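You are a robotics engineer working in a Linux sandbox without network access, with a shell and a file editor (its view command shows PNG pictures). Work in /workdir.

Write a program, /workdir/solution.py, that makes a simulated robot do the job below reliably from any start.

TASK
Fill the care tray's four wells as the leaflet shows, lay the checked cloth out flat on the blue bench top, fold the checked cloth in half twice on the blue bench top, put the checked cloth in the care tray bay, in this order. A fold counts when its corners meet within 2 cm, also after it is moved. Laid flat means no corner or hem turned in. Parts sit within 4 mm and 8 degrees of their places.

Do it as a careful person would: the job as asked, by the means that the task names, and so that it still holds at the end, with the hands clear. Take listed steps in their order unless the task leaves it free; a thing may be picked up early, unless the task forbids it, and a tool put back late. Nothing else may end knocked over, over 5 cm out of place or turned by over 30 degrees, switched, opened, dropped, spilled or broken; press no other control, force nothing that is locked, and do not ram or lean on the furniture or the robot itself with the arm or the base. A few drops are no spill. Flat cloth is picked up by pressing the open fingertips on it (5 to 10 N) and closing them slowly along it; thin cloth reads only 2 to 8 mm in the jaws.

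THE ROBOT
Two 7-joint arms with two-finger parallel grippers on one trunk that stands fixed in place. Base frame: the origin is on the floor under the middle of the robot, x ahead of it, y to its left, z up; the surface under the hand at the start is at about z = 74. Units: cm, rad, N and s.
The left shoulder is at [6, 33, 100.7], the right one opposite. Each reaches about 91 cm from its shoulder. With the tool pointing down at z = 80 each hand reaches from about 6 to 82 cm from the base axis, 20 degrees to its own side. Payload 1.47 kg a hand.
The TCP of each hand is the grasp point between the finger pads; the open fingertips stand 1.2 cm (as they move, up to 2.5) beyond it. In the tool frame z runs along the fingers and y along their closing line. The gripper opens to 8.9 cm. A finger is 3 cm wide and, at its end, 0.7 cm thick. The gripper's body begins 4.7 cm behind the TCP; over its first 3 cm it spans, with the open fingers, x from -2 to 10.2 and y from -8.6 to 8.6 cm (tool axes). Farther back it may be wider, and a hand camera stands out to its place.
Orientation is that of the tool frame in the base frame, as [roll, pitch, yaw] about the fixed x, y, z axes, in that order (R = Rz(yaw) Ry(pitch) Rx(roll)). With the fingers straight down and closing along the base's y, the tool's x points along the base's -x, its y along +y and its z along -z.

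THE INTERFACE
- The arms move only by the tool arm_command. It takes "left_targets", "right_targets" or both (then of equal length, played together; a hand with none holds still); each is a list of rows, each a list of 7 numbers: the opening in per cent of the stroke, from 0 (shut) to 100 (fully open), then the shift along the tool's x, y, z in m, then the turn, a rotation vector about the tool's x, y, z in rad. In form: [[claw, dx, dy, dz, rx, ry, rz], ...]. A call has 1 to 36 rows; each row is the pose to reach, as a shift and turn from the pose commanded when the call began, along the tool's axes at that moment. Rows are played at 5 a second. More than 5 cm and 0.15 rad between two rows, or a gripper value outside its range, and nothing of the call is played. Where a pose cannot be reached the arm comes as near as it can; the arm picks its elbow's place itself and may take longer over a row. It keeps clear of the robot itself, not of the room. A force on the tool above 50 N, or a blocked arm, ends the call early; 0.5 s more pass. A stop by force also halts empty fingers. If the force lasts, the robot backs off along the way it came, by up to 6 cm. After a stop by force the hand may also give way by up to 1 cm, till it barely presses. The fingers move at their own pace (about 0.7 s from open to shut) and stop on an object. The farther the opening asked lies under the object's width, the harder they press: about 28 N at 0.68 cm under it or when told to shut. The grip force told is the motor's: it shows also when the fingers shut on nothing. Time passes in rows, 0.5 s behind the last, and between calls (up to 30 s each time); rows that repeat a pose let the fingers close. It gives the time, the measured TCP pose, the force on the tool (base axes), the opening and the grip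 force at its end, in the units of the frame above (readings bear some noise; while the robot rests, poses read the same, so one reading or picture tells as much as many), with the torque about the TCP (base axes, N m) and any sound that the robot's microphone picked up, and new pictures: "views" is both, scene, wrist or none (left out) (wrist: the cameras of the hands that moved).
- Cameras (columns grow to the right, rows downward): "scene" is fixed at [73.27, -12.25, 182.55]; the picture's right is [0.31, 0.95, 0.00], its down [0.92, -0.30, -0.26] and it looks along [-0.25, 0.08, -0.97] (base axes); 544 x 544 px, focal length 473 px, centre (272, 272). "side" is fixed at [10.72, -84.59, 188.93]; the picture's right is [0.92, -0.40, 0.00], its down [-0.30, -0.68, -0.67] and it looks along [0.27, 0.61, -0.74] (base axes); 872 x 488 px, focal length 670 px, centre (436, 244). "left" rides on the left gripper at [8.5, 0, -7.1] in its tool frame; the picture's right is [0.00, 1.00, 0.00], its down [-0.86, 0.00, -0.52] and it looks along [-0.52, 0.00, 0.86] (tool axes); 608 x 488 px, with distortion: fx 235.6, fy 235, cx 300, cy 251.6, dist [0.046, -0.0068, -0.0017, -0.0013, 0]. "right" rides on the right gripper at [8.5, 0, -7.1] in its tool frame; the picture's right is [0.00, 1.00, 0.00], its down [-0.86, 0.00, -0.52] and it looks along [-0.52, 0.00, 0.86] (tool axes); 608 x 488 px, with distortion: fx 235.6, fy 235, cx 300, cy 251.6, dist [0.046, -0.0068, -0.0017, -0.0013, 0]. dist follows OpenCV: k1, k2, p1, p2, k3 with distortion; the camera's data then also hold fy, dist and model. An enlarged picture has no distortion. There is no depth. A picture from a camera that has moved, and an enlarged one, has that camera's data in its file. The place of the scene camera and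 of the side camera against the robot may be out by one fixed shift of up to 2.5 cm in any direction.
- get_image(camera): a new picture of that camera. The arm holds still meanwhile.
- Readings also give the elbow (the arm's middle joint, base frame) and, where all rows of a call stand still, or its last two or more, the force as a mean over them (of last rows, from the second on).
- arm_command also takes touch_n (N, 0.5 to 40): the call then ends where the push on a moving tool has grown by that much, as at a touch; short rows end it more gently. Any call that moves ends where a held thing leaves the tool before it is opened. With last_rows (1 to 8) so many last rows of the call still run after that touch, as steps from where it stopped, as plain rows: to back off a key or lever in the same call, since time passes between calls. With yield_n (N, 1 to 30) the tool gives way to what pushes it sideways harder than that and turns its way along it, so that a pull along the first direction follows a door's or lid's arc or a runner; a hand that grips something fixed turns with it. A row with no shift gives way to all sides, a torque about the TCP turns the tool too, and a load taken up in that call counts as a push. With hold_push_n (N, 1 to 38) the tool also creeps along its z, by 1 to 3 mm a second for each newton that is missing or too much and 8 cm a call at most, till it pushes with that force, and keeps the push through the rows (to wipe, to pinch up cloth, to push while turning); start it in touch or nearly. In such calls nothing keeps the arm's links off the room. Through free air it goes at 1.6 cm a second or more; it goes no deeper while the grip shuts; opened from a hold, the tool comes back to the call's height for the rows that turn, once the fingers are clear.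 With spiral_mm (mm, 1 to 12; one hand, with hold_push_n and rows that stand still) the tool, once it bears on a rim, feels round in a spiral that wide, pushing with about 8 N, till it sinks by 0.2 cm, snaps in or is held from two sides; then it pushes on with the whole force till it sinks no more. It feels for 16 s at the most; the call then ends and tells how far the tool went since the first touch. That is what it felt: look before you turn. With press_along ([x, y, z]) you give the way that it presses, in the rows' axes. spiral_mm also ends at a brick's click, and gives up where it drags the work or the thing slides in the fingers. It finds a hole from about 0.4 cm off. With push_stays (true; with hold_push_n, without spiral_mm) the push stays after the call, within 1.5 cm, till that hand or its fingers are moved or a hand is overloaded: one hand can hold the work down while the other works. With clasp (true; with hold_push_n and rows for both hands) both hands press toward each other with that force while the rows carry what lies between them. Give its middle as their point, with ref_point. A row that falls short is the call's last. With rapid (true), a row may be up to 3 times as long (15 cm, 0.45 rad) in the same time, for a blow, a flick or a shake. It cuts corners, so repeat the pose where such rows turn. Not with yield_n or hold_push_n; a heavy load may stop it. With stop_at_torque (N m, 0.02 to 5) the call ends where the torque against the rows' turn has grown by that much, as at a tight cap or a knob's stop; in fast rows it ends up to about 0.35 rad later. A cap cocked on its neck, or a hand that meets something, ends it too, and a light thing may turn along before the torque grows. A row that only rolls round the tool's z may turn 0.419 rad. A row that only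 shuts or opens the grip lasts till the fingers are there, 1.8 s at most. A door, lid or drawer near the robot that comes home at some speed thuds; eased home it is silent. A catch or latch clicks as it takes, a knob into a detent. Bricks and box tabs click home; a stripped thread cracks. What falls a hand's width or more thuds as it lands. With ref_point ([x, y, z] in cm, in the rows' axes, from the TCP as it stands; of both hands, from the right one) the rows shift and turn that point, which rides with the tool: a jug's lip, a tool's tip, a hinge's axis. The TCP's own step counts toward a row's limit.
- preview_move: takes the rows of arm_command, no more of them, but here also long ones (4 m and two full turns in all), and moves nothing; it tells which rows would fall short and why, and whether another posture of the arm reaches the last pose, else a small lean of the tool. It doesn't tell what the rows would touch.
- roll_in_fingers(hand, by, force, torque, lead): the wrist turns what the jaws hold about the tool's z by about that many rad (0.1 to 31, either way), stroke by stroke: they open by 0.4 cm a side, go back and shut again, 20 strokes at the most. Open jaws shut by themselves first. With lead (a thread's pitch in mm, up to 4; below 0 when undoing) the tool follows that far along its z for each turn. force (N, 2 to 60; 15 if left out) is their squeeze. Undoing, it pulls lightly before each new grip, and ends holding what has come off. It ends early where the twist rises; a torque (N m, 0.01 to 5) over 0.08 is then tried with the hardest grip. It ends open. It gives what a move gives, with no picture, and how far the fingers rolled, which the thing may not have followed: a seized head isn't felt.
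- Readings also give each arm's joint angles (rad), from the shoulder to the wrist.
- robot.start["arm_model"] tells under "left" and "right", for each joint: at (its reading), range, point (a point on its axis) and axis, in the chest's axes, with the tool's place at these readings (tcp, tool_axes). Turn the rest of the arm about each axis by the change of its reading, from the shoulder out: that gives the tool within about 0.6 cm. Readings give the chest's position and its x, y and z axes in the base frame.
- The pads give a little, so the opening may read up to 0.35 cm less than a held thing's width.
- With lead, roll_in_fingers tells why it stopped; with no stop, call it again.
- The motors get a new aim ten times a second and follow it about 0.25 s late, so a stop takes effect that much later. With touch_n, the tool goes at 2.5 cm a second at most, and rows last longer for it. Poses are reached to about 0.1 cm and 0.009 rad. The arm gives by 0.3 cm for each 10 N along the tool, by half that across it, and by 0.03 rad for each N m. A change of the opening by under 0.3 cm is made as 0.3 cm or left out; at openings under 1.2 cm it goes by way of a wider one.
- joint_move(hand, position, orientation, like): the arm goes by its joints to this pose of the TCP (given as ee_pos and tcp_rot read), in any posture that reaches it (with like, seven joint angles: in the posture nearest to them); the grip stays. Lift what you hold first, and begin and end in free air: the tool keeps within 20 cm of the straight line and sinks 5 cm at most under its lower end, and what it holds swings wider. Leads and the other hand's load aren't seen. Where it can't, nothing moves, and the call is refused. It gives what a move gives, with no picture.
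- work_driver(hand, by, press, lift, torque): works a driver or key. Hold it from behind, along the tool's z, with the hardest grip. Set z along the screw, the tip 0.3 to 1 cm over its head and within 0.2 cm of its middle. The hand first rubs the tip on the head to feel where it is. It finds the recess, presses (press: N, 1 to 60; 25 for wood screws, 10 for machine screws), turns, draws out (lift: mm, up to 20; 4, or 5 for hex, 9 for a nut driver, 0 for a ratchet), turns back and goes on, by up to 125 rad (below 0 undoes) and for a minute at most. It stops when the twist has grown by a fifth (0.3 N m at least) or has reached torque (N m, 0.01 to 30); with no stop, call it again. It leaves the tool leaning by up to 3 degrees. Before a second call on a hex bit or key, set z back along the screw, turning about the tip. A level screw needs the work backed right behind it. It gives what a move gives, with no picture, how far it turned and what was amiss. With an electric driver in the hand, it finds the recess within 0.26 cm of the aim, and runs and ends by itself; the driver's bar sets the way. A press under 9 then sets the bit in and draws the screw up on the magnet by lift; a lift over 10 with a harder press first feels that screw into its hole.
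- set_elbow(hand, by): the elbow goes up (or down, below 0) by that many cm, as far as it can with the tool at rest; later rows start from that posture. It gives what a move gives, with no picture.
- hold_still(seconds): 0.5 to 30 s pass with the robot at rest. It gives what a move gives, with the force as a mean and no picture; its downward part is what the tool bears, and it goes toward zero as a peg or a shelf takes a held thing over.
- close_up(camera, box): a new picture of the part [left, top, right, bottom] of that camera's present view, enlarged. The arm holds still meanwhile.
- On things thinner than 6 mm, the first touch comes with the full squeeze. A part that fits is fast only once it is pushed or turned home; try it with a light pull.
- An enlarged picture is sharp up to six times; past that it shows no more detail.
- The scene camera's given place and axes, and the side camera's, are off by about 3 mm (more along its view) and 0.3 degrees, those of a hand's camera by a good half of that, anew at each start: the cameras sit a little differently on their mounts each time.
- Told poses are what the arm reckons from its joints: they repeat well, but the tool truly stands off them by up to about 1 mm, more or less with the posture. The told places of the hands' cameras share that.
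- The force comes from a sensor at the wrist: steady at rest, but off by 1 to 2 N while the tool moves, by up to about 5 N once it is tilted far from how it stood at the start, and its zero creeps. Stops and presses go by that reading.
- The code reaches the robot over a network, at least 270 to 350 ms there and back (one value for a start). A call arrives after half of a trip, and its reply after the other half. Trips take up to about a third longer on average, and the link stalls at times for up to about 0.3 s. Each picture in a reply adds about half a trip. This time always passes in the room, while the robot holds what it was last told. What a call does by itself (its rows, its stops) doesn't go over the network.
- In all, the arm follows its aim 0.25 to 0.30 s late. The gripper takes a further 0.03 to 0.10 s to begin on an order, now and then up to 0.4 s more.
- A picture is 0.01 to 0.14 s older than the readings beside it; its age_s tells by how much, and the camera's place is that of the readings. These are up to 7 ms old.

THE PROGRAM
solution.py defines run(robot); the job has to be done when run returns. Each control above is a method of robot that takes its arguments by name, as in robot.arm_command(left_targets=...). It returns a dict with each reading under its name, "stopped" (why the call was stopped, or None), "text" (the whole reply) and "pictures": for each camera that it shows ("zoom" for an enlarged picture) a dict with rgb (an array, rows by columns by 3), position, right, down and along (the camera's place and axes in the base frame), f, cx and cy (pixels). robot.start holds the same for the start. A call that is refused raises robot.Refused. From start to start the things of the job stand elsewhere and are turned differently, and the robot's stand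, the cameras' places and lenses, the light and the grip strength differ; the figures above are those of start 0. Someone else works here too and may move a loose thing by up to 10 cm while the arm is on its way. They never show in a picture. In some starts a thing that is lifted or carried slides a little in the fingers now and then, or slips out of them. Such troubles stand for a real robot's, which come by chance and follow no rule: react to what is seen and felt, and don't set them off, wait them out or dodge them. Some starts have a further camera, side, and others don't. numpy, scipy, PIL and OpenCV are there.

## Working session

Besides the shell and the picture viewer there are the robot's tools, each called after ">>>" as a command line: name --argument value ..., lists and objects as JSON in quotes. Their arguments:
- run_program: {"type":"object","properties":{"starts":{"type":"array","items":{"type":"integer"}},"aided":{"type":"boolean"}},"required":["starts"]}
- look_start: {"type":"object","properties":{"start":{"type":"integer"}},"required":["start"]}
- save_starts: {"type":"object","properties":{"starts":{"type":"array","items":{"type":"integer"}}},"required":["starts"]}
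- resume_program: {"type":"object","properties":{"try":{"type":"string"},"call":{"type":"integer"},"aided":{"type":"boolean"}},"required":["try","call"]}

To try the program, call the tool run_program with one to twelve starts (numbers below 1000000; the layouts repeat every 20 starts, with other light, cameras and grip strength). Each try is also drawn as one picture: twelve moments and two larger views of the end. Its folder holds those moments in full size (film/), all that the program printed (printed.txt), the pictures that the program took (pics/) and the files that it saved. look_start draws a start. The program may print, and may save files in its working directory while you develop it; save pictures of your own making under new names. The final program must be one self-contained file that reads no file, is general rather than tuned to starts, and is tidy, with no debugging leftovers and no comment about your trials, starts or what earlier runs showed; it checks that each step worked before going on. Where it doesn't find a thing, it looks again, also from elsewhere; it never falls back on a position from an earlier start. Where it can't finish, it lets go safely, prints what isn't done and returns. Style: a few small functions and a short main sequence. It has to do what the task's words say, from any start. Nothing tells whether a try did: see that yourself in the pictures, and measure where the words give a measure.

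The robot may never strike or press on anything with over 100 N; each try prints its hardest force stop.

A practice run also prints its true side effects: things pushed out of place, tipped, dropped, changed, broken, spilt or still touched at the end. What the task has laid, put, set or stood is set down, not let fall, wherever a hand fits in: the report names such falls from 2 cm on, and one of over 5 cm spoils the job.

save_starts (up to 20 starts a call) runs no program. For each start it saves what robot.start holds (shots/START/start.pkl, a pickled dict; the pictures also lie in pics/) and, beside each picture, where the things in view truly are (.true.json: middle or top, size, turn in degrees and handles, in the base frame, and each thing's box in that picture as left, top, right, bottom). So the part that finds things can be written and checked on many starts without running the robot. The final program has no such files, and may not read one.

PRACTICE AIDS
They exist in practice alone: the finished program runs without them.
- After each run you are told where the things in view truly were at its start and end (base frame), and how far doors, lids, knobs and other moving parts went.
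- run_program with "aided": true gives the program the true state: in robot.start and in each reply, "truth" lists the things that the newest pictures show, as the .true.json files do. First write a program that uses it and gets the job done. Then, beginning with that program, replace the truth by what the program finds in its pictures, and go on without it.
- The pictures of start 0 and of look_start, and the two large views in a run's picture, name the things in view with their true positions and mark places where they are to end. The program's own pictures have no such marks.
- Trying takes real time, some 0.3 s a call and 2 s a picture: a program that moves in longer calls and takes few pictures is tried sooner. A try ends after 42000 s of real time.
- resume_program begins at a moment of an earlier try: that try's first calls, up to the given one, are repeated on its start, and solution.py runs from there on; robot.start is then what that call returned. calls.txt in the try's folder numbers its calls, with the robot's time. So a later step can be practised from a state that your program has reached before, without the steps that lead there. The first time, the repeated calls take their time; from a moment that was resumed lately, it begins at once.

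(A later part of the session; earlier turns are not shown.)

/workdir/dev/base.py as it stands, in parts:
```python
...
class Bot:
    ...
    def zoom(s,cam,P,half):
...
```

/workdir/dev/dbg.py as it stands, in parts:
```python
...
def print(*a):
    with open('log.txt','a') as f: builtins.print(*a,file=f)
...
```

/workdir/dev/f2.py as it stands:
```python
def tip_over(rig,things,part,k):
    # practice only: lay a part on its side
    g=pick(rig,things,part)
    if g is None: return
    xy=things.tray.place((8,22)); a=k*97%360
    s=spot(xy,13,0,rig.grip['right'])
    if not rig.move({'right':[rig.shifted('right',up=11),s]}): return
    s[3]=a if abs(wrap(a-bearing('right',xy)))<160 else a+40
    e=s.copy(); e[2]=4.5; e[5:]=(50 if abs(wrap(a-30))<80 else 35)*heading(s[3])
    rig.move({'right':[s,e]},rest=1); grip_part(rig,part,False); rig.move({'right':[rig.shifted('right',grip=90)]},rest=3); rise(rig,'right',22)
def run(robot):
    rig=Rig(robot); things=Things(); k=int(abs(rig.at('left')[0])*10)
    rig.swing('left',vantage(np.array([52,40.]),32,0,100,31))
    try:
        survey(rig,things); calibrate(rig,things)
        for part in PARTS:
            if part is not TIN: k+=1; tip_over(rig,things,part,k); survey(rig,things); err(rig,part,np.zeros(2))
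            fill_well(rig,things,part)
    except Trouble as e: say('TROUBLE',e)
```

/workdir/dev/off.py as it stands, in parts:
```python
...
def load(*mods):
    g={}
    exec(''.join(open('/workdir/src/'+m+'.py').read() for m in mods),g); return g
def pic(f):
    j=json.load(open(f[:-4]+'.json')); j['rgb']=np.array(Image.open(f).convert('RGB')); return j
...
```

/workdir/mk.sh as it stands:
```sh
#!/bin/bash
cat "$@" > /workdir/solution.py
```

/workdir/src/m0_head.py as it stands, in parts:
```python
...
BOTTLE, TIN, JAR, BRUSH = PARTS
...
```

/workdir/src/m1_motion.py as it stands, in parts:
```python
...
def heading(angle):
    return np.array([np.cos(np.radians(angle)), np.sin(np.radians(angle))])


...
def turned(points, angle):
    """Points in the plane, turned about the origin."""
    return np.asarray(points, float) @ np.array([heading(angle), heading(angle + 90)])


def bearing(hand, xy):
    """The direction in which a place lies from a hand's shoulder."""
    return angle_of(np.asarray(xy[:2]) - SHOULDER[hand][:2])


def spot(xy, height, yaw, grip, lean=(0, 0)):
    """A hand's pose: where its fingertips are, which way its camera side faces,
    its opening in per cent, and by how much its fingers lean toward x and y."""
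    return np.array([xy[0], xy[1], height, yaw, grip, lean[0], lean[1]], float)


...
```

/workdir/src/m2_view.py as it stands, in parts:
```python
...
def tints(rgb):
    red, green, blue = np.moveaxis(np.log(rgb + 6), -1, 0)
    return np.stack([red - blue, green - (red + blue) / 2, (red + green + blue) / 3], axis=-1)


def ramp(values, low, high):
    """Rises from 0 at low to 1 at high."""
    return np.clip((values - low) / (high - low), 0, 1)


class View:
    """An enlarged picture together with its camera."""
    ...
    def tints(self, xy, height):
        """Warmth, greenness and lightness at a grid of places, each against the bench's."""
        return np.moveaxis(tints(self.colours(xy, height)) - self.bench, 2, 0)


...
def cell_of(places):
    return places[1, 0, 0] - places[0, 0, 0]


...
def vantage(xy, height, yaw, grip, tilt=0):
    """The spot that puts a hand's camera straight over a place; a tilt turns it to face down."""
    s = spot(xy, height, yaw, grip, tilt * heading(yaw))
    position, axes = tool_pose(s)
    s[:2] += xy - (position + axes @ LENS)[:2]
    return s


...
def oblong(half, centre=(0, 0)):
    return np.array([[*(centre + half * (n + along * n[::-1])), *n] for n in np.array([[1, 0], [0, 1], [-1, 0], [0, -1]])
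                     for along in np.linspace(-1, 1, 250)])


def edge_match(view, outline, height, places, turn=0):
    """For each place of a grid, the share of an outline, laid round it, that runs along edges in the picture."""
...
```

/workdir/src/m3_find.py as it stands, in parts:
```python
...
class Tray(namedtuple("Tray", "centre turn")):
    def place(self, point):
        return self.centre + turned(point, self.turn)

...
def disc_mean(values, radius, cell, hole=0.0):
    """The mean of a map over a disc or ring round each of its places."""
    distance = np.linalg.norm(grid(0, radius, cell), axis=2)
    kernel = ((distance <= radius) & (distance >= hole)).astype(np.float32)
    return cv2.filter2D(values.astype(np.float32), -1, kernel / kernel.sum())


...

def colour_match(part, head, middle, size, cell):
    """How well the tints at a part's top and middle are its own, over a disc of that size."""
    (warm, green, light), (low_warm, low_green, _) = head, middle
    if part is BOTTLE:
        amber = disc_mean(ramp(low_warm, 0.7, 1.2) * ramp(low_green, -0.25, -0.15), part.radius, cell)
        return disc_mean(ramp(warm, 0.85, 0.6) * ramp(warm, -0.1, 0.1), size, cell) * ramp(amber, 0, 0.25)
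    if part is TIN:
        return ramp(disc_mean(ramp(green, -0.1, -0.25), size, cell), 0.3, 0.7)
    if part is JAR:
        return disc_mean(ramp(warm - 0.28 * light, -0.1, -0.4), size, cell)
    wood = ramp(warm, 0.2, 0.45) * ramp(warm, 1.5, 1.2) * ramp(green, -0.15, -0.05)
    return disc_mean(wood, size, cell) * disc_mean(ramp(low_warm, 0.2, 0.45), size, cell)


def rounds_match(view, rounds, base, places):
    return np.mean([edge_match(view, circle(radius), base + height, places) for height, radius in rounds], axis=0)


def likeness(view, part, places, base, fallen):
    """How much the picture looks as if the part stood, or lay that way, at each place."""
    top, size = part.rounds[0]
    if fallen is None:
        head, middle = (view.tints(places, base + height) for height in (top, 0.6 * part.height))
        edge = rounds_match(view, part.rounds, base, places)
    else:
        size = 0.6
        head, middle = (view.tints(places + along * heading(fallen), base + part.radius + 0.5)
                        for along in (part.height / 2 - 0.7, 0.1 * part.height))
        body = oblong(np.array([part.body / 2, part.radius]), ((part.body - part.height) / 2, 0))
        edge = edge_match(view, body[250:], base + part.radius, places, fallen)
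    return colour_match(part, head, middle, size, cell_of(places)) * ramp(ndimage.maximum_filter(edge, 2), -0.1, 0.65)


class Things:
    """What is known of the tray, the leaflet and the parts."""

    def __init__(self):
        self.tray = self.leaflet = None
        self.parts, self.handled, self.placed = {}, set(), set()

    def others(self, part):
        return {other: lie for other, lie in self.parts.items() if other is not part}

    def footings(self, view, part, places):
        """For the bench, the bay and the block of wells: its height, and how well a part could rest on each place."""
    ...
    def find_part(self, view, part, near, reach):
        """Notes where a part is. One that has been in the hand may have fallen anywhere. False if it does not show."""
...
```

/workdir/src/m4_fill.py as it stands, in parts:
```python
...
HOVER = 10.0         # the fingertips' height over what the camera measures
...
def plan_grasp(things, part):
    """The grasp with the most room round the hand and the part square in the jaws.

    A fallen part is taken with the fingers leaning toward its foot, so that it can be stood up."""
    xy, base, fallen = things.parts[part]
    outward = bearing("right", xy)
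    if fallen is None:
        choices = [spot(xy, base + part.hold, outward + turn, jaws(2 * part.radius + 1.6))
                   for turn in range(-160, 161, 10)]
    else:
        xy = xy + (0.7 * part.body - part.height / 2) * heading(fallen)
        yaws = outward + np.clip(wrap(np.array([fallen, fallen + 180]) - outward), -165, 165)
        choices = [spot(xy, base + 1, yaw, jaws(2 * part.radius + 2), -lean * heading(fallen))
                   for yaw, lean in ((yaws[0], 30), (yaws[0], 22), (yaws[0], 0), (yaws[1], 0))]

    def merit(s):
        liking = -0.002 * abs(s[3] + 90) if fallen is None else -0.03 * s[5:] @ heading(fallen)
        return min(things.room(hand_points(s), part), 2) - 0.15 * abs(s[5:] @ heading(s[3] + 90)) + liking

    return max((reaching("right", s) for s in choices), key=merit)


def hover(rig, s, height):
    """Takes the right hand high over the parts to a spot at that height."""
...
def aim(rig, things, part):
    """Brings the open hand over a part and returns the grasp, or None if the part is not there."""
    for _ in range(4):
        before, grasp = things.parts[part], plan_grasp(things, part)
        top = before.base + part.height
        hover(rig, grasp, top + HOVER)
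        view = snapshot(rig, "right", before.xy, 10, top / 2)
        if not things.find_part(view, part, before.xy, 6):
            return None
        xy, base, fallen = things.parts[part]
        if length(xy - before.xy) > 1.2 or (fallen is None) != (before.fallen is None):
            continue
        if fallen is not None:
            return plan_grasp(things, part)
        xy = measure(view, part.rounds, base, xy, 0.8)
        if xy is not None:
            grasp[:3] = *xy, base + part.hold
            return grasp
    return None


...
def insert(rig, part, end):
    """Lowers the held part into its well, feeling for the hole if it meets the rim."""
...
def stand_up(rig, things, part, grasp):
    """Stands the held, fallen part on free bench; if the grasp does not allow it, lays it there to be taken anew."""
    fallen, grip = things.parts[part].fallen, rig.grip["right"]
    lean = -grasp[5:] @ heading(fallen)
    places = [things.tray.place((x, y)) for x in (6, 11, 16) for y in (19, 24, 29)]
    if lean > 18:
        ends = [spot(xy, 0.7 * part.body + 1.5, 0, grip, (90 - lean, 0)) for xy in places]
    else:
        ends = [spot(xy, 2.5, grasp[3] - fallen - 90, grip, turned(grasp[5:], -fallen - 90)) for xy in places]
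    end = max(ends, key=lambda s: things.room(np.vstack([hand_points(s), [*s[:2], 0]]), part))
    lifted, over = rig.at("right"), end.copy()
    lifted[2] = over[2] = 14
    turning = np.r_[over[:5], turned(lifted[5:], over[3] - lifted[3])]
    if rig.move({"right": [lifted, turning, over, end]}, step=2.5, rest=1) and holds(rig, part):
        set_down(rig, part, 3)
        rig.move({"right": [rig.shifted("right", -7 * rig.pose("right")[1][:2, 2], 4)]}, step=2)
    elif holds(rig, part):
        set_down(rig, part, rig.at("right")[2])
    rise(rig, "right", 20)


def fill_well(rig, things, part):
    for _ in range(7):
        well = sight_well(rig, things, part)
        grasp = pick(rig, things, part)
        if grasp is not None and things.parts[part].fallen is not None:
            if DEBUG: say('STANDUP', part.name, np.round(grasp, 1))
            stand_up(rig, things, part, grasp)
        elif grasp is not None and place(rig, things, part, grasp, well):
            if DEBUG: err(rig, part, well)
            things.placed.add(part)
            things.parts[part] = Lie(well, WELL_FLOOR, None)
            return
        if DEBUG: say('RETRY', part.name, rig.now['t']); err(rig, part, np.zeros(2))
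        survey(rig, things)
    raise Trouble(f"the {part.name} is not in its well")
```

```bash
cd /workdir; for s in 31 33 35; do echo == $s; cut -c1-210 runs/035_start$s/log.txt | head -70; done
```

```text
== 31
   find wax tin (array([50.8, -6.9]), 0, None) 1.0
   find scouring salt jar (array([ 58.9, -36.5]), 0, None) 0.92
   find flax oil bottle (array([ 58.5, -43.7]), 0, None) 0.89
   find pot brush (array([ 57.5, -21.7]), 0, None) 1.0
   measure [ 47.39 -30.21] 0.9
   measure [ 47.45 -30.3 ] 0.92
  lens [-0.04  0.03  0.  ]
   find flax oil bottle (array([ 58.5, -43.7]), 0, None) 0.89
   measure [ 58.4 -43.7] 0.61
   grip right [58.3, -43.8, 3.6, -91.6, 32.7, 0.2, -0.1] F [-0.7, -0.1, 2.7] open 3.55 ff 15.8 q [0.1, 0.5, -0.4, 2.0, 0.2, 0.7, 1.2]
   find wax tin (array([50.8, -6.9]), 0, None) 1.0
   find scouring salt jar (array([ 58.9, -36.4]), 0, None) 0.91
   find flax oil bottle (array([ 43. , -13.6]), 0, 240) 0.93
   find pot brush (array([ 57.4, -21.7]), 0, None) 1.0
  TRUE flax oil bottle [ 43.2 -13.8] foot 73.2 tilt 90 t 50.4
   measure [ 47.41 -24.75] 0.95
   find flax oil bottle (array([ 43. , -14.6]), 0, 246) 0.93
   grip right [43.3, -14.0, 1.1, -114.0, 32.7, 0.2, 0.0] F [0.2, 0.2, 0.0] open 3.52 ff 15.9 q [0.1, 0.2, 0.4, 2.4, -0.2, 0.5, 2.6]
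STANDUP flax oil bottle [  43.3  -14.     1.  -114.    63.1   -0.    -0. ]
   STOP call 29 t=78.3 stopped in row 6 (right hand): the force on the tool changed by as much as was asked; the 
RETRY flax oil bottle 82.8
  TRUE flax oil bottle [ 42.3 -13.9] foot 73.2 tilt 90 t 82.8
   find wax tin (array([50.8, -6.9]), 0, None) 1.0
   find scouring salt jar (array([ 58.9, -36.4]), 0, None) 0.91
   find flax oil bottle (array([42.2, -9.2]), 0, 90) 1.0
   find pot brush (array([ 57.5, -21.7]), 0, None) 1.0
   measure [ 47.38 -24.72] 0.95
   find flax oil bottle (array([42.7, -9.9]), 0, 264) 1.0
   grip right [42.7, -9.3, 1.0, -95.6, 32.7, 0.1, -0.1] F [0.3, -0.6, 0.3] open 3.65 ff 20.9 q [0.3, 0.3, 0.2, 2.4, -0.1, 0.5, 2.3]
STANDUP flax oil bottle [ 42.7  -9.3   1.  -96.   63.1  -0.   -0. ]
   STOP call 44 t=121.3 stopped in row 6 (right hand): the force on the tool changed by as much as was asked; the 
RETRY flax oil bottle 125.7
  TRUE flax oil bottle [ 42.4 -18.3] foot 73.2 tilt 73 t 125.7
   find wax tin (array([50.8, -7. ]), 0, None) 1.0
   find scouring salt jar (array([ 58.9, -36.4]), 0, None) 0.91
   find flax oil bottle (array([ 42. , -17.8]), 0, 270) 1.0
   find pot brush (array([ 57.5, -21.7]), 0, None) 1.0
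   measure [ 47.4  -24.74] 0.95
   find flax oil bottle (array([ 42.4, -17.5]), 0, 264) 1.0
   grip right [42.4, -16.8, 0.9, -95.9, 32.7, 0.1, 0.2] F [0.3, -0.3, 0.3] open 3.52 ff 16.0 q [0.1, 0.2, 0.3, 2.5, -0.1, 0.5, 2.2]
STANDUP flax oil bottle [ 42.5 -16.9   1.  -96.   63.1  -0.   -0. ]
   STOP call 59 t=156.4 stopped in row 7 (right hand): the force on the tool changed by as much as was asked; the 
RETRY flax oil bottle 160.7
  TRUE flax oil bottle [ 42.5 -15.8] foot 73.2 tilt 90 t 160.7
   find wax tin (array([50.7, -7. ]), 0, None) 1.0
   find scouring salt jar (array([ 58.9, -36.4]), 0, None) 0.91
   find flax oil bottle (array([ 42.2, -15.8]), 0, 270) 0.99
   find pot brush (array([ 57.4, -21.8]), 0, None) 1.0
   measure [ 47.41 -24.7 ] 0.95
   find flax oil bottle (array([ 42.5, -15.6]), 0, 270) 1.0
   grip right [42.5, -14.9, 1.0, -90.2, 32.7, -0.2, 0.2] F [0.1, -0.7, 0.4] open 3.52 ff 15.5 q [0.1, 0.2, 0.3, 2.5, -0.1, 0.5, 2.1]
STANDUP flax oil bottle [ 42.5 -15.    1.  -90.   63.1  -0.   -0. ]
   STOP call 74 t=191.9 stopped in row 6 (right hand): the force on the tool changed by as much as was asked; the 
RETRY flax oil bottle 196.3
  TRUE flax oil bottle [ 42.5 -14.8] foot 73.2 tilt 90 t 196.3
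   find wax tin (array([50.8, -7. ]), 0, None) 1.0
   find scouring salt jar (array([ 58.9, -36.5]), 0, None) 0.92
   find flax oil bottle (array([ 42.4, -10.1]), 0, 90) 1.0
   find pot brush (array([ 57.5, -21.8]), 0, None) 1.0
   measure [ 47.36 -24.74] 0.95
   find flax oil bottle (array([ 42.4, -15.2]), 0, 264) 1.0
   find flax oil bottle (array([ 42.5, -14.6]), 0, 270) 0.97
   grip right [42.6, -14.1, 1.1, -89.8, 32.7, 0.1, -0.2] F [0.5, -0.4, 0.9] open 3.52 ff 16.1 q [0.1, 0.2, 0.3, 2.5, -0.1, 0.5, 2.1]
STANDUP flax oil bottle [ 42.5 -14.    1.  -90.   63.1  -0.   -0. ]
   STOP call 91 t=239.3 stopped in row 6 (right hand): the force on the tool changed by as much as was asked; the 
RETRY flax oil bottle 243.7
  TRUE flax oil bottle [ 42.5 -14.6] foot 73.2 tilt 90 t 243.7
   find wax tin (array([50.8, -7. ]), 0, None) 1.0
   find scouring salt jar (array([ 58.9, -36.4]), 0, None) 0.91
   find flax oil bottle (array([ 42.4, -10. ]), 0, 90) 1.0
== 33
   find wax tin (array([67.3, -1.5]), 0, None) 1.0
   find scouring salt jar (array([57.4,  3.6]), 0, None) 0.99
   find flax oil bottle (array([ 73.4, -33.1]), 0, None) 0.94
   find pot brush (array([ 74.3, -19.4]), 0, None) 0.93
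   measure [ 62.57 -20.28] 0.94
   measure [ 62.22 -20.52] 0.92
  lens [-0.12 -0.18 -0.  ]
   find flax oil bottle (array([ 73.5, -33. ]), 0, None) 1.0
   measure [ 73.46 -32.95] 0.65
   grip right [73.5, -32.9, 3.5, -90.5, 32.7, -0.3, 0.2] F [0.6, 0.3, 0.2] open 3.56 ff 16.8 q [0.3, 1.0, -0.5, 1.2, 0.5, 1.1, 1.4]
   find wax tin (array([67.2, -1.4]), 0, None) 1.0
   find scouring salt jar (array([57.2,  5.3]), 0, None) 0.99
   find flax oil bottle (array([56.5,  0.3]), 0, 150) 1.0
   find pot brush (array([ 74.2, -19.3]), 0, None) 0.93
  TRUE flax oil bottle [56.9  0.6] foot 73.6 tilt 90 t 52.5
   measure [ 62.41 -14.85] 0.95
   find flax oil bottle (array([61.3, -1.8]), 0, 330) 0.92
   find flax oil bottle (array([56.7,  0.6]), 0, 144) 1.0
   find flax oil bottle (array([57.2,  0.3]), 0, 150) 0.94
   grip right [57.8, -0.1, 1.0, 150.0, 32.7, 0.1, -0.0] F [0.5, -0.2, 0.1] open 3.56 ff 16.7 q [0.0, 0.9, 0.7, 1.6, -0.6, 1.0, -1.7]
STANDUP flax oil bottle [ 57.7   0.    1.  150.   63.1  -0.    0. ]
   STOP call 34 t=110.2 stopped in row 6 (right hand): the force on the tool changed by as much as was asked; the 
RETRY flax oil bottle 114.7
  TRUE flax oil bottle [57.  -5.4] foot 73.9 tilt 90 t 114.7
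   find wax tin (array([67.2, -1.4]), 0, None) 1.0
   find scouring salt jar (array([57.2,  5.4]), 0, None) 0.99
   find flax oil bottle (array([57., -1.]), 0, 90) 1.0
   find pot brush (array([ 74.2, -19.3]), 0, None) 0.93
   measure [ 62.37 -14.83] 0.95
   find flax oil bottle (array([57.3, -0.9]), 0, 84) 1.0
RETRY flax oil bottle 140.8
  TRUE flax oil bottle [50.5 -0.2] foot 73.2 tilt 90 t 140.8
   find wax tin (array([67.2, -1.3]), 0, None) 1.0
   find scouring salt jar (array([57.2,  5.4]), 0, None) 0.99
   find flax oil bottle (array([50.2, -1.2]), 0, 240) 0.98
   find pot brush (array([ 74.2, -19.3]), 0, None) 0.92
   measure [ 62.4  -14.84] 0.95
   find flax oil bottle (array([53.6,  3.3]), 0, 48) 0.98
   find flax oil bottle (array([53.2,  2.6]), 0, None) 0.88
   find flax oil bottle (array([50.4, -0.7]), 0, 234) 1.0
   find flax oil bottle (array([53.6,  3.3]), 0, 48) 0.97
RETRY flax oil bottle 176.2
  TRUE flax oil bottle [50.5 -0.2] foot 73.2 tilt 90 t 176.2
   find wax tin (array([67.2, -1.3]), 0, None) 1.0
   find scouring salt jar (array([57.2,  5.4]), 0, None) 0.99
   find flax oil bottle (array([50.2, -1.3]), 0, 240) 0.99
   find pot brush (array([ 74.2, -19.3]), 0, None) 0.93
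   measure [ 62.41 -14.82] 0.95
   find flax oil bottle (array([53.6,  3.3]), 0, 48) 0.98
   find flax oil bottle (array([53.2,  2.6]), 0, None) 0.93
   find flax oil bottle (array([50.4, -0.7]), 0, 234) 1.0
   find flax oil bottle (array([53.6,  3.3]), 0, 48) 0.98
RETRY flax oil bottle 211.9
  TRUE flax oil bottle [50.5 -0.2] foot 73.2 tilt 90 t 211.9
   find wax tin (array([67.2, -1.4]), 0, None) 1.0
   find scouring salt jar (array([57.2,  5.3]), 0, None) 0.99
   find flax oil bottle (array([50.2, -1.3]), 0, 240) 0.98
   find pot brush (array([ 74.2, -19.3]), 0, None) 0.93
   measure [ 62.41 -14.85] 0.95
   find flax oil bottle (array([53.5,  3.3]), 0, 48) 0.98
   find flax oil bottle (array([53.2,  2.6]), 0, None) 0.95
   find flax oil bottle (array([50.4, -0.7]), 0, 234) 1.0
   find flax oil bottle (array([53.5,  3.3]), 0, 48) 0.97
RETRY flax oil bottle 247.9
  TRUE flax oil bottle [50.5 -0.2] foot 73.2 tilt 90 t 247.9
   find wax tin (array([67.2, -1.3]), 0, None) 1.0
   find scouring salt jar (array([57.2,  5.4]), 0, None) 0.99
   find flax oil bottle (array([50.2, -1.3]), 0, 240) 0.99
   find pot brush (array([ 74.2, -19.2]), 0, None) 0.94
   measure [ 62.41 -14.85] 0.95
== 35
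   find wax tin (array([71.5,  1.7]), 0, None) 1.0
   find scouring salt jar (array([ 73.2, -24.1]), 0, None) 0.98
   find flax oil bottle (array([ 71.4, -17. ]), 0, None) 0.98
   find pot brush (array([ 72.9, -32.8]), 0, None) 0.95
   measure [ 62.42 -20.25] 0.91
   measure [ 62.39 -20.34] 0.82
  lens [-0.05 -0.01  0.  ]
   find flax oil bottle (array([ 71.8, -16.9]), 0, None) 1.0
   measure [ 71.7  -16.93] 0.61
   grip right [71.7, -16.9, 3.6, -86.4, 32.7, -0.2, -0.1] F [-0.2, -0.2, -0.1] open 3.55 ff 16.2 q [0.5, 1.0, -0.5, 1.2, 0.4, 1.1, 1.6]
   find wax tin (array([71.5,  1.6]), 0, None) 1.0
   find scouring salt jar (array([ 73.2, -24.1]), 0, None) 0.99
   find flax oil bottle (array([54.7, -1.3]), 0, 180) 0.99
   find pot brush (array([ 72.8, -32.8]), 0, None) 0.98
  TRUE flax oil bottle [56.3 -1.2] foot 73.2 tilt 90 t 50.2
   measure [ 62.39 -14.71] 0.91
   find flax oil bottle (array([53.2, -1.2]), 0, None) 0.95
   find flax oil bottle (array([56.5, -1. ]), 0, 180) 1.0
   find flax oil bottle (array([53.6, -1.2]), 0, None) 0.88
   find flax oil bottle (array([56.4, -1.1]), 0, 180) 1.0
RETRY flax oil bottle 103.8
  TRUE flax oil bottle [56.3 -1.2] foot 73.2 tilt 90 t 103.8
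   find wax tin (array([71.6,  1.6]), 0, None) 1.0
   find scouring salt jar (array([ 73.3, -24.1]), 0, None) 0.98
   find flax oil bottle (array([54.8, -1.3]), 0, 180) 1.0
   find pot brush (array([ 72.8, -32.8]), 0, None) 0.99
   measure [ 62.39 -14.75] 0.91
   find flax oil bottle (array([53.2, -1.2]), 0, None) 0.95
   find flax oil bottle (array([56.4, -1. ]), 0, 180) 1.0
   find flax oil bottle (array([53.6, -1.2]), 0, None) 0.88
   find flax oil bottle (array([56.4, -1. ]), 0, 180) 1.0
RETRY flax oil bottle 162.5
  TRUE flax oil bottle [56.3 -1.2] foot 73.2 tilt 90 t 162.5
   find wax tin (array([71.5,  1.7]), 0, None) 1.0
   find scouring salt jar (array([ 73.2, -24.1]), 0, None) 0.99
   find flax oil bottle (array([54.8, -1.3]), 0, 180) 0.99
   find pot brush (array([ 72.8, -32.8]), 0, None) 0.96
   measure [ 62.39 -14.71] 0.92
   find flax oil bottle (array([53.1, -1.2]), 0, None) 0.93
   find flax oil bottle (array([56.4, -1. ]), 0, 180) 1.0
   find flax oil bottle (array([53.8, -1.1]), 0, None) 0.85
   find flax oil bottle (array([56.4, -1. ]), 0, 180) 1.0
RETRY flax oil bottle 221.8
  TRUE flax oil bottle [56.3 -1.2] foot 73.2 tilt 90 t 221.8
   find wax tin (array([71.5,  1.7]), 0, None) 1.0
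   find scouring salt jar (array([ 73.2, -24.1]), 0, None) 0.98
   find flax oil bottle (array([54.7, -1.3]), 0, 180) 0.99
   find pot brush (array([ 72.9, -32.8]), 0, None) 0.95
   measure [ 62.38 -14.74] 0.91
   find flax oil bottle (array([53.1, -1.2]), 0, None) 0.98
   find flax oil bottle (array([56.4, -1. ]), 0, 180) 1.0
   find flax oil bottle (array([53.8, -1.2]), 0, None) 0.87
   find flax oil bottle (array([56.5, -1. ]), 0, 180) 1.0
RETRY flax oil bottle 281.6
  TRUE flax oil bottle [56.3 -1.2] foot 73.2 tilt 90 t 281.6
   find wax tin (array([71.6,  1.7]), 0, None) 1.0
   find scouring salt jar (array([ 73.2, -24.1]), 0, None) 0.98
   find flax oil bottle (array([54.8, -1.2]), 0, 180) 1.0
   find pot brush (array([ 72.9, -32.8]), 0, None) 0.96
   measure [ 62.41 -14.73] 0.92
   find flax oil bottle (array([53.2, -1.2]), 0, None) 0.95
   find flax oil bottle (array([56.4, -1. ]), 0, 180) 1.0
   find flax oil bottle (array([53.6, -1.1]), 0, None) 0.91
   find flax oil bottle (array([56.4, -1. ]), 0, 180) 1.0
RETRY flax oil bottle 339.8
  TRUE flax oil bottle [56.3 -1.2] foot 73.2 tilt 90 t 339.8
   find wax tin (array([71.5,  1.7]), 0, None) 1.0
   find scouring salt jar (array([ 73.2, -24.1]), 0, None) 0.98
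   find flax oil bottle (array([54.7, -1.3]), 0, 180) 1.0
   find pot brush (array([ 72.8, -32.7]), 0, None) 0.94
```

```bash
cd /workdir; cat mont.py dev/off.py last.sh; ls runs/035_start35/pics | head -40; ls runs/035_start35
```

```text
import sys,glob
from PIL import Image,ImageDraw
import os
def mont(files,out,cols=3,w=520):
    ims=[Image.open(f).convert('RGB') for f in files]
    ims=[im.resize((w,int(im.height*w/im.width)),Image.LANCZOS) for im in ims]
    rows=[ims[i:i+cols] for i in range(0,len(ims),cols)]
    H=sum(max(i.height for i in r) for r in rows)
    W=Image.new('RGB',(w*min(cols,len(ims)),H)); y=0;k=0
    for r in rows:
        for j,im in enumerate(r):
            W.paste(im,(j*w,y)); ImageDraw.Draw(W).text((j*w+3,y+3),'/'.join(files[k].split('/')[-2:]),fill=(255,255,0)); k+=1
        y+=max(i.height for i in r)
    W.save(out)
if __name__=='__main__':
    cols=int(sys.argv[1]); w=int(sys.argv[2])
    mont(sys.argv[3:],'/workdir/view/a.png',cols,w)
import json,glob,pickle,numpy as np,cv2,os
from PIL import Image
def load(*mods):
    g={}
    exec(''.join(open('/workdir/src/'+m+'.py').read() for m in mods),g); return g
def pic(f):
    j=json.load(open(f[:-4]+'.json')); j['rgb']=np.array(Image.open(f).convert('RGB')); return j
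def zooms(n): return sorted(glob.glob(f'/workdir/data/{n}/pics/*zoom.png'))
def truth(n): return pickle.load(open(f'/workdir/data/{n}/truth.pkl','rb'))
def sheet(ims,cols,w,out='/workdir/view/a.png'):
    ims=[np.clip(i,0,255).astype('u1') for i in ims]; ims=[np.dstack([i]*3) if i.ndim==2 else i for i in ims]
    h=int(w*max(i.shape[0]/i.shape[1] for i in ims)); S=np.zeros((h*((len(ims)+cols-1)//cols),w*cols,3),'u1')
    for k,i in enumerate(ims):
        r=cv2.resize(i,(w,int(w*i.shape[0]/i.shape[1])),interpolation=cv2.INTER_AREA); S[k//cols*h:k//cols*h+r.shape[0],k%cols*w:k%cols*w+w]=r[:h]
    Image.fromarray(S).save(out)
#!/bin/bash
# montage of the newest run's pictures: last.sh cols width [pattern]
cd /workdir; d=$(ls -d runs/* | sort -V | tail -1); python3 mont.py $1 $2 $(ls $d/pics/*${3}*.png | grep -v /000_); echo $d; date
000_left.json
000_left.png
000_right.json
000_right.png
000_scene.json
000_scene.png
000_side.json
000_side.png
004_zoom.json
004_zoom.png
007_zoom.json
007_zoom.png
010_zoom.json
010_zoom.png
012_zoom.json
012_zoom.png
027_zoom.json
027_zoom.png
030_zoom.json
030_zoom.png
034_zoom.json
034_zoom.png
038_zoom.json
038_zoom.png
042_zoom.json
042_zoom.png
046_zoom.json
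046_zoom.png
050_zoom.json
050_zoom.png
053_zoom.json
053_zoom.png
057_zoom.json
057_zoom.png
061_zoom.json
061_zoom.png
065_zoom.json
065_zoom.png
069_zoom.json
069_zoom.png
calls.txt
film
film.png
log.txt
pics
printed.txt
solution.py
```

```bash
cd /workdir; python3 mont.py 3 480 runs/035_start35/pics/0{27,34,38}_zoom.png $(ls runs/035_start33/pics/*zoom.png | sed -n '7p;8p;16p')
```

```text
(no output)
```

View /workdir/view/a.png

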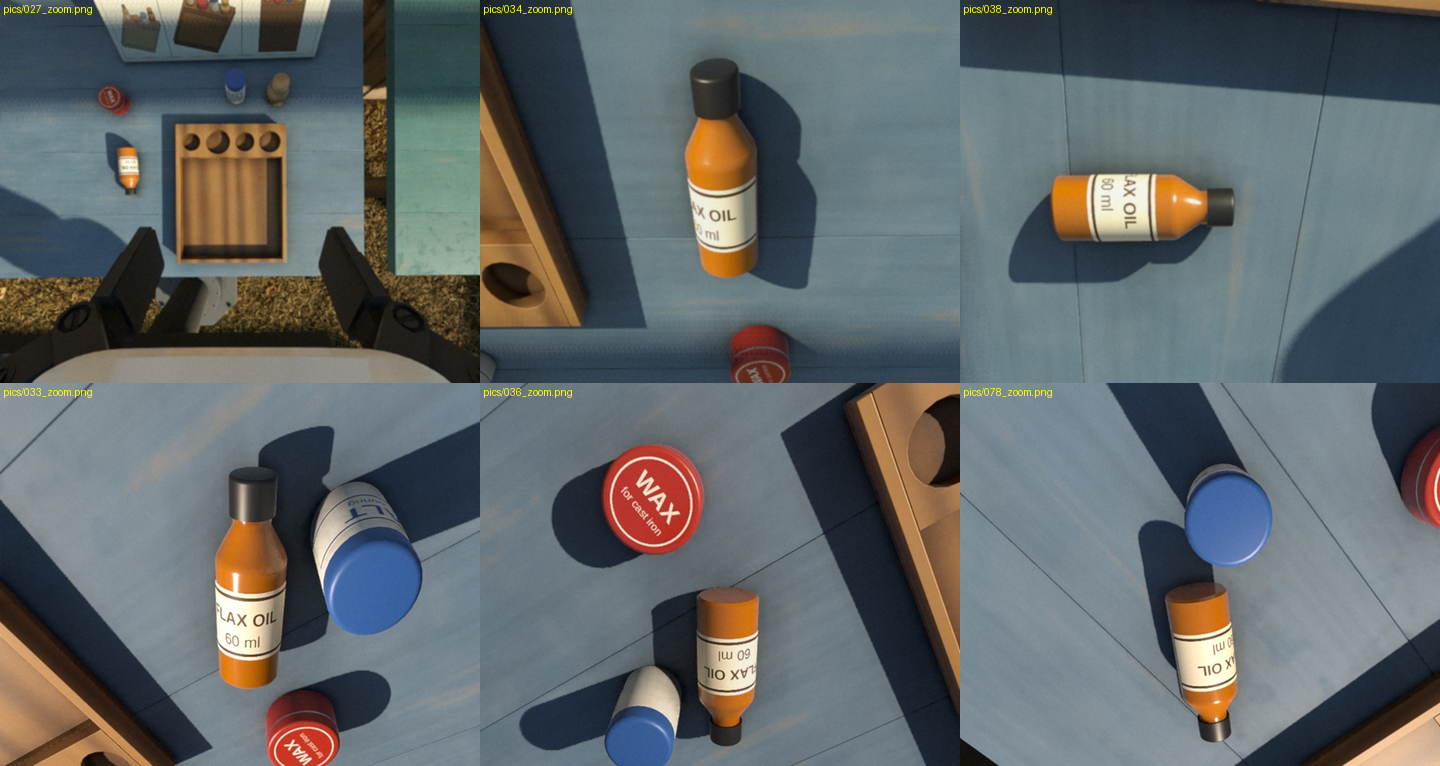

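```bash
cd /workdir; python3 - <<'E'
import re
p='src/m3_find.py'; s=open(p).read()
a=s.index('def colour_match'); b=s.index('def rounds_match')
s=s[:a]+'''def top_colour(part, warm, green, light):
    """How well tints fit a part's cap, lid or knob."""
    if part is BOTTLE:
        return ramp(warm, 0.85, 0.6) * ramp(warm, -0.1, 0.1) * ramp(light, 0.5, 0.2)
    if part is TIN:
        return ramp(green, -0.1, -0.25)
    if part is JAR:
        return ramp(warm - 0.28 * light, -0.1, -0.4)
    return ramp(warm, 0.2, 0.45) * ramp(warm, 1.5, 1.2) * ramp(green, -0.15, -0.05)


def body_colour(part, warm, green, _):
    if part is BOTTLE:
        return ramp(warm, 0.7, 1.2) * ramp(green, -0.25, -0.15)
    return ramp(warm, 0.2, 0.45) if part is BRUSH else ramp(warm, 0, 0.15)


'''+s[b:]
a=s.index('def likeness'); b=s.index('class Things')
s=s[:a]+'''def likeness(view, part, places, base, fallen):
    """How much the picture looks as if the part stood, or lay that way, at each place."""
    def share(colour, along, size):
        """The share of that colour round the point so far up the part."""
        if fallen is None:
            seen = view.tints(places, base + along)
        else:
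            seen = view.tints(places + (along - part.height / 2) * heading(fallen), base + part.radius + 0.5)
        return disc_mean(colour(part, *seen), size, cell_of(places))

    if fallen is None:
        colours = share(top_colour, *part.rounds[0])
        if part in (BOTTLE, BRUSH):
            colours *= ramp(share(body_colour, 0.6 * part.height, part.radius), 0, 0.25 if part is BOTTLE else 0.9)
        edge = rounds_match(view, part.rounds, base, places)
    else:
        colours = share(top_colour, part.height - 0.7, 0.6)
        for along in (0.8, 0.65 * part.height):
            colours *= ramp(share(body_colour, along, 0.8), 0, 0.7)
        body = oblong(np.array([part.body / 2, part.radius]), ((part.body - part.height) / 2, 0))
        edge = edge_match(view, body[250:], base + part.radius, places, fallen)
    return ramp(colours, 0.3, 0.7) * ramp(ndimage.maximum_filter(edge, 2), -0.1, 0.65) if part is TIN else \\
        colours * ramp(ndimage.maximum_filter(edge, 2), -0.1, 0.65)


'''+s[b:]
s=s.replace('''    return ramp(colours, 0.3, 0.7) * ramp(ndimage.maximum_filter(edge, 2), -0.1, 0.65) if part is TIN else \\
        colours * ramp(ndimage.maximum_filter(edge, 2), -0.1, 0.65)
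''','''    if part is TIN:
        colours = ramp(colours, 0.3, 0.7)
    return colours * ramp(ndimage.maximum_filter(edge, 2), -0.1, 0.65)
''')
open(p,'w').write(s)

p='src/m4_fill.py'; s=open(p).read()
s=s.replace("for yaw, lean in ((yaws[0], 30), (yaws[0], 22), (yaws[0], 0), (yaws[1], 0))]","for yaw, lean in ((yaws[0], 28), (yaws[0], 16), (yaws[0], 0), (yaws[1], 0))]")
s=s.replace('''        hover(rig, grasp, top + HOVER)
        view =''','''        over = vantage(before.xy, 0, bearing("right", before.xy), grasp[4])
        hover(rig, grasp if before.fallen is None else over, top + HOVER)
        view =''')
s=s.replace('''    if lean > 18:''','''    if lean > 12:''')
s=s.replace("spot(xy, 2.5, grasp[3] - fallen - 90, grip, turned(grasp[5:], -fallen - 90))","spot(xy, 2.5, grasp[3] - fallen + 90, grip, turned(grasp[5:], 90 - fallen))")
s=s.replace("for _ in range(7):\n        well","for _ in range(10):\n        well")
open(p,'w').write(s)
E
cat dev/t_find.py
```

```text
import sys,time; sys.path.insert(0,'/workdir/dev')
from off import *
g=load('m0_head','m1_motion','m2_view','m3_find'); globals().update(g); L=[]; g['print']=lambda *a: L.append(a)
for n in range(20):
    T=truth(n); z=zooms(n); v=View(pic(z[0])); t0=time.time(); th=Things(); look=np.array([52,-25.]); th.tray=find_tray(v,look,30); out=[]
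    for p in (TIN,JAR,BOTTLE,BRUSH):
        ok=th.find_part(v,p,look,44); out.append('%.1f %s %s %.2f'%(length(th.parts[p].xy-T[p.name]['centre'][:2]),*th.parts[p][1:],L[-1][-1]) if ok else 'NONE')
    print(n,' | '.join(out),'%.1fs'%(time.time()-t0))
for f in sorted(glob.glob('/workdir/runs/034_start25/pics/*zoom.png'))[-12:-6]:
    v=View(pic(f)); th=Things(); th.tray=Tray(np.array([51.6,-43]),0); th.find_part(v,JAR,v.eye[:2],44); print(v.eye.round(),L[-1])
```

```bash
cd /workdir; python3 dev/t_find.py; cat > dev/t_lie.py <<'E'
import sys,time; sys.path.insert(0,'/workdir/dev')
from off import *
g=load('m0_head','m1_motion','m2_view','m3_find'); globals().update(g); L=[]; g['print']=lambda *a: L.append(a)
for st,tray,xy in ((35,(51.5,-23),(56.3,-1.2)),(33,(51.5,-23),(50.5,-0.2)),(31,(36.5,-33),(42.5,-14.6))):
  for f in sorted(glob.glob(f'/workdir/runs/035_start{st}/pics/*zoom.png'))[-9:-1]:
    v=View(pic(f)); th=Things(); th.handled.add(BOTTLE); th.tray=Tray(np.array(tray),0); big=v.eye[2]>35 and v.focus<500
    th.find_part(v,BOTTLE,v.eye[:2] if big else np.array(xy),44 if big else 6); print(st,xy,v.eye.round(),int(v.focus),L[-1][2:])
E
python3 dev/t_lie.py
```

```text
0 0.3 0 None 1.00 | 0.1 0 None 0.99 | 0.2 0 None 1.00 | 0.3 0 None 1.00 2.6s
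1 0.4 0 None 1.00 | 0.4 0 None 0.66 | 0.0 0 None 0.99 | 0.3 0 None 1.00 2.5s
2 0.2 0 None 1.00 | 0.1 0 None 0.97 | 0.3 0 None 0.97 | 0.2 0 None 1.00 2.5s
3 0.5 0 None 1.00 | 0.6 0 None 0.94 | 0.2 0 None 1.00 | 0.4 0 None 1.00 2.5s
4 0.2 0 None 1.00 | 0.3 0 None 0.95 | 0.2 0 None 0.90 | 0.1 0 None 0.96 2.5s
5 0.1 0 None 1.00 | 0.2 0 None 0.98 | 0.2 0 None 0.89 | 0.3 0 None 0.90 2.6s
6 0.3 0 None 1.00 | 0.4 0 None 0.95 | 0.1 0 None 0.99 | 0.5 0 None 0.99 2.5s
7 0.2 0 None 1.00 | 0.1 0 None 0.98 | 0.2 0 None 0.99 | 0.3 0 None 1.00 2.5s
8 0.3 0 None 1.00 | 0.6 0 None 0.98 | 0.5 0 None 0.91 | 0.6 0 None 0.97 2.5s
9 0.4 0 None 1.00 | 0.6 0 None 0.99 | 0.5 0 None 0.96 | 0.5 0 None 0.91 2.5s
10 0.4 0 None 1.00 | 0.6 0 None 1.00 | 0.4 0 None 0.91 | 0.3 0 None 0.99 2.5s
11 0.4 0 None 1.00 | 0.1 0 None 0.94 | 0.2 0 None 0.90 | 0.5 0 None 1.00 2.5s
12 0.4 0 None 1.00 | 0.5 0 None 0.99 | 0.2 0 None 1.00 | 0.2 0 None 1.00 2.4s
13 0.5 0 None 1.00 | 0.2 0 None 1.00 | 0.2 0 None 0.97 | 0.2 0 None 0.98 2.5s
14 0.2 0 None 1.00 | 0.5 0 None 0.98 | 0.3 0 None 0.96 | 0.2 0 None 1.00 2.4s
15 0.1 0 None 1.00 | 0.2 0 None 0.95 | 0.1 0 None 0.96 | 0.0 0 None 0.84 2.5s
16 0.2 0 None 1.00 | 0.5 0 None 0.86 | 0.1 0 None 0.92 | 0.3 0 None 0.85 2.5s
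17 0.2 0 None 1.00 | 0.3 0 None 0.98 | 0.2 0 None 0.99 | 0.2 0 None 0.99 2.5s
18 0.1 0 None 1.00 | 0.1 0 None 0.95 | 0.4 0 None 0.98 | 0.3 0 None 1.00 2.5s
19 0.2 0 None 1.00 | 0.3 0 None 0.94 | 0.3 0 None 0.95 | 0.4 0 None 1.00 2.6s
[ 62. -54.  22.] ('   find', 'scouring salt jar', None, 0.5)
[ 52. -25.  46.] ('   find', 'scouring salt jar', None, 0.5)
[ 58. -40.  47.] ('   find', 'scouring salt jar', None, 0.5)
[58. -8. 47.] ('   find', 'scouring salt jar', None, 0.5)
[ 42. -35.  47.] ('   find', 'scouring salt jar', None, 0.5)
[45.  5. 47.] ('   find', 'scouring salt jar', None, 0.5)
35 (56.3, -1.2) [ 54. -10.  29.] 623 ((array([56.4, -1.1]), 0, 180), 1.0)
35 (56.3, -1.2) [45. -1. 24.] 526 ((array([56.2, -1.2]), 0, 186), 0.86)
35 (56.3, -1.2) [ 54. -10.  29.] 623 ((array([56.4, -1.1]), 0, 180), 1.0)
35 (56.3, -1.2) [ 52. -25.  47.] 265 ((array([56.3, -1.3]), 0, 180), 0.94)
35 (56.3, -1.2) [ 62. -23.  22.] 901 (None, 0.5)
35 (56.3, -1.2) [43. -1. 24.] 531 ((array([56.3, -1.2]), 0, 186), 0.91)
35 (56.3, -1.2) [ 54. -10.  29.] 623 ((array([56.4, -1.1]), 0, 180), 1.0)
35 (56.3, -1.2) [45. -1. 24.] 526 ((array([56.2, -1.2]), 0, 186), 0.85)
33 (50.5, -0.2) [61.  6. 29.] 620 ((array([50.6, -0.8]), 0, 234), 0.99)
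33 (50.5, -0.2) [46. -7. 29.] 611 ((array([50.6, -0.1]), 0, 234), 0.98)
33 (50.5, -0.2) [ 52. -25.  47.] 265 ((array([50.6, -1.2]), 0, 240), 0.8)
33 (50.5, -0.2) [ 62. -23.  22.] 901 (None, 0.5)
33 (50.5, -0.2) [46. -8. 29.] 606 ((array([50.6, -0.1]), 0, 234), 0.97)
33 (50.5, -0.2) [48. -4. 29.] 639 ((array([50.6, -0.3]), 0, 234), 0.99)
33 (50.5, -0.2) [45. -8. 29.] 609 ((array([50.6,  0. ]), 0, 234), 0.96)
33 (50.5, -0.2) [59.  9. 29.] 608 ((array([50.5, -0.8]), 0, 234), 0.98)
31 (42.5, -14.6) [ 52. -25.  46.] 265 ((array([ 42.4, -14.5]), 0, 270), 0.98)
31 (42.5, -14.6) [ 47. -33.  22.] 908 (None, 0.5)
31 (42.5, -14.6) [42.  1. 25.] 551 ((array([ 42.6, -15.3]), 0, 270), 0.92)
31 (42.5, -14.6) [ 43. -18.  29.] 620 ((array([ 42.5, -14.6]), 0, 264), 1.0)
31 (42.5, -14.6) [ 42. -22.  29.] 611 ((array([ 42.6, -14.5]), 0, 270), 1.0)
31 (42.5, -14.6) [ 52. -25.  46.] 265 ((array([ 42.4, -14.6]), 0, 270), 0.99)
31 (42.5, -14.6) [ 47. -33.  22.] 915 (None, 0.5)
31 (42.5, -14.6) [42.  1. 26.] 548 ((array([ 42.6, -15.4]), 0, 270), 0.97)
```

```bash
cd /workdir; sed -i 's/th.tray=Tray(np.array(\[51.6,-43\]),0);/th.tray=Tray(np.array([51.6,-43]),0); th.handled.add(JAR);/' dev/t_find.py; python3 dev/t_find.py | tail -6; ./mk.sh src/m[0-4]*.py dev/dbg.py dev/f2.py
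```

```text
[ 62. -54.  22.] ('   find', 'scouring salt jar', None, 0.5)
[ 52. -25.  46.] ('   find', 'scouring salt jar', (array([ 74.2, -15.2]), 0, 330), 0.96)
[ 58. -40.  47.] ('   find', 'scouring salt jar', (array([ 74. , -14.8]), 0, 330), 0.98)
[58. -8. 47.] ('   find', 'scouring salt jar', (array([ 74.2, -15.3]), 0, 330), 0.94)
[ 42. -35.  47.] ('   find', 'scouring salt jar', (array([ 74.6, -14.8]), 0, 330), 0.83)
[45.  5. 47.] ('   find', 'scouring salt jar', (array([ 74.7, -15.8]), 0, 330), 0.82)
```

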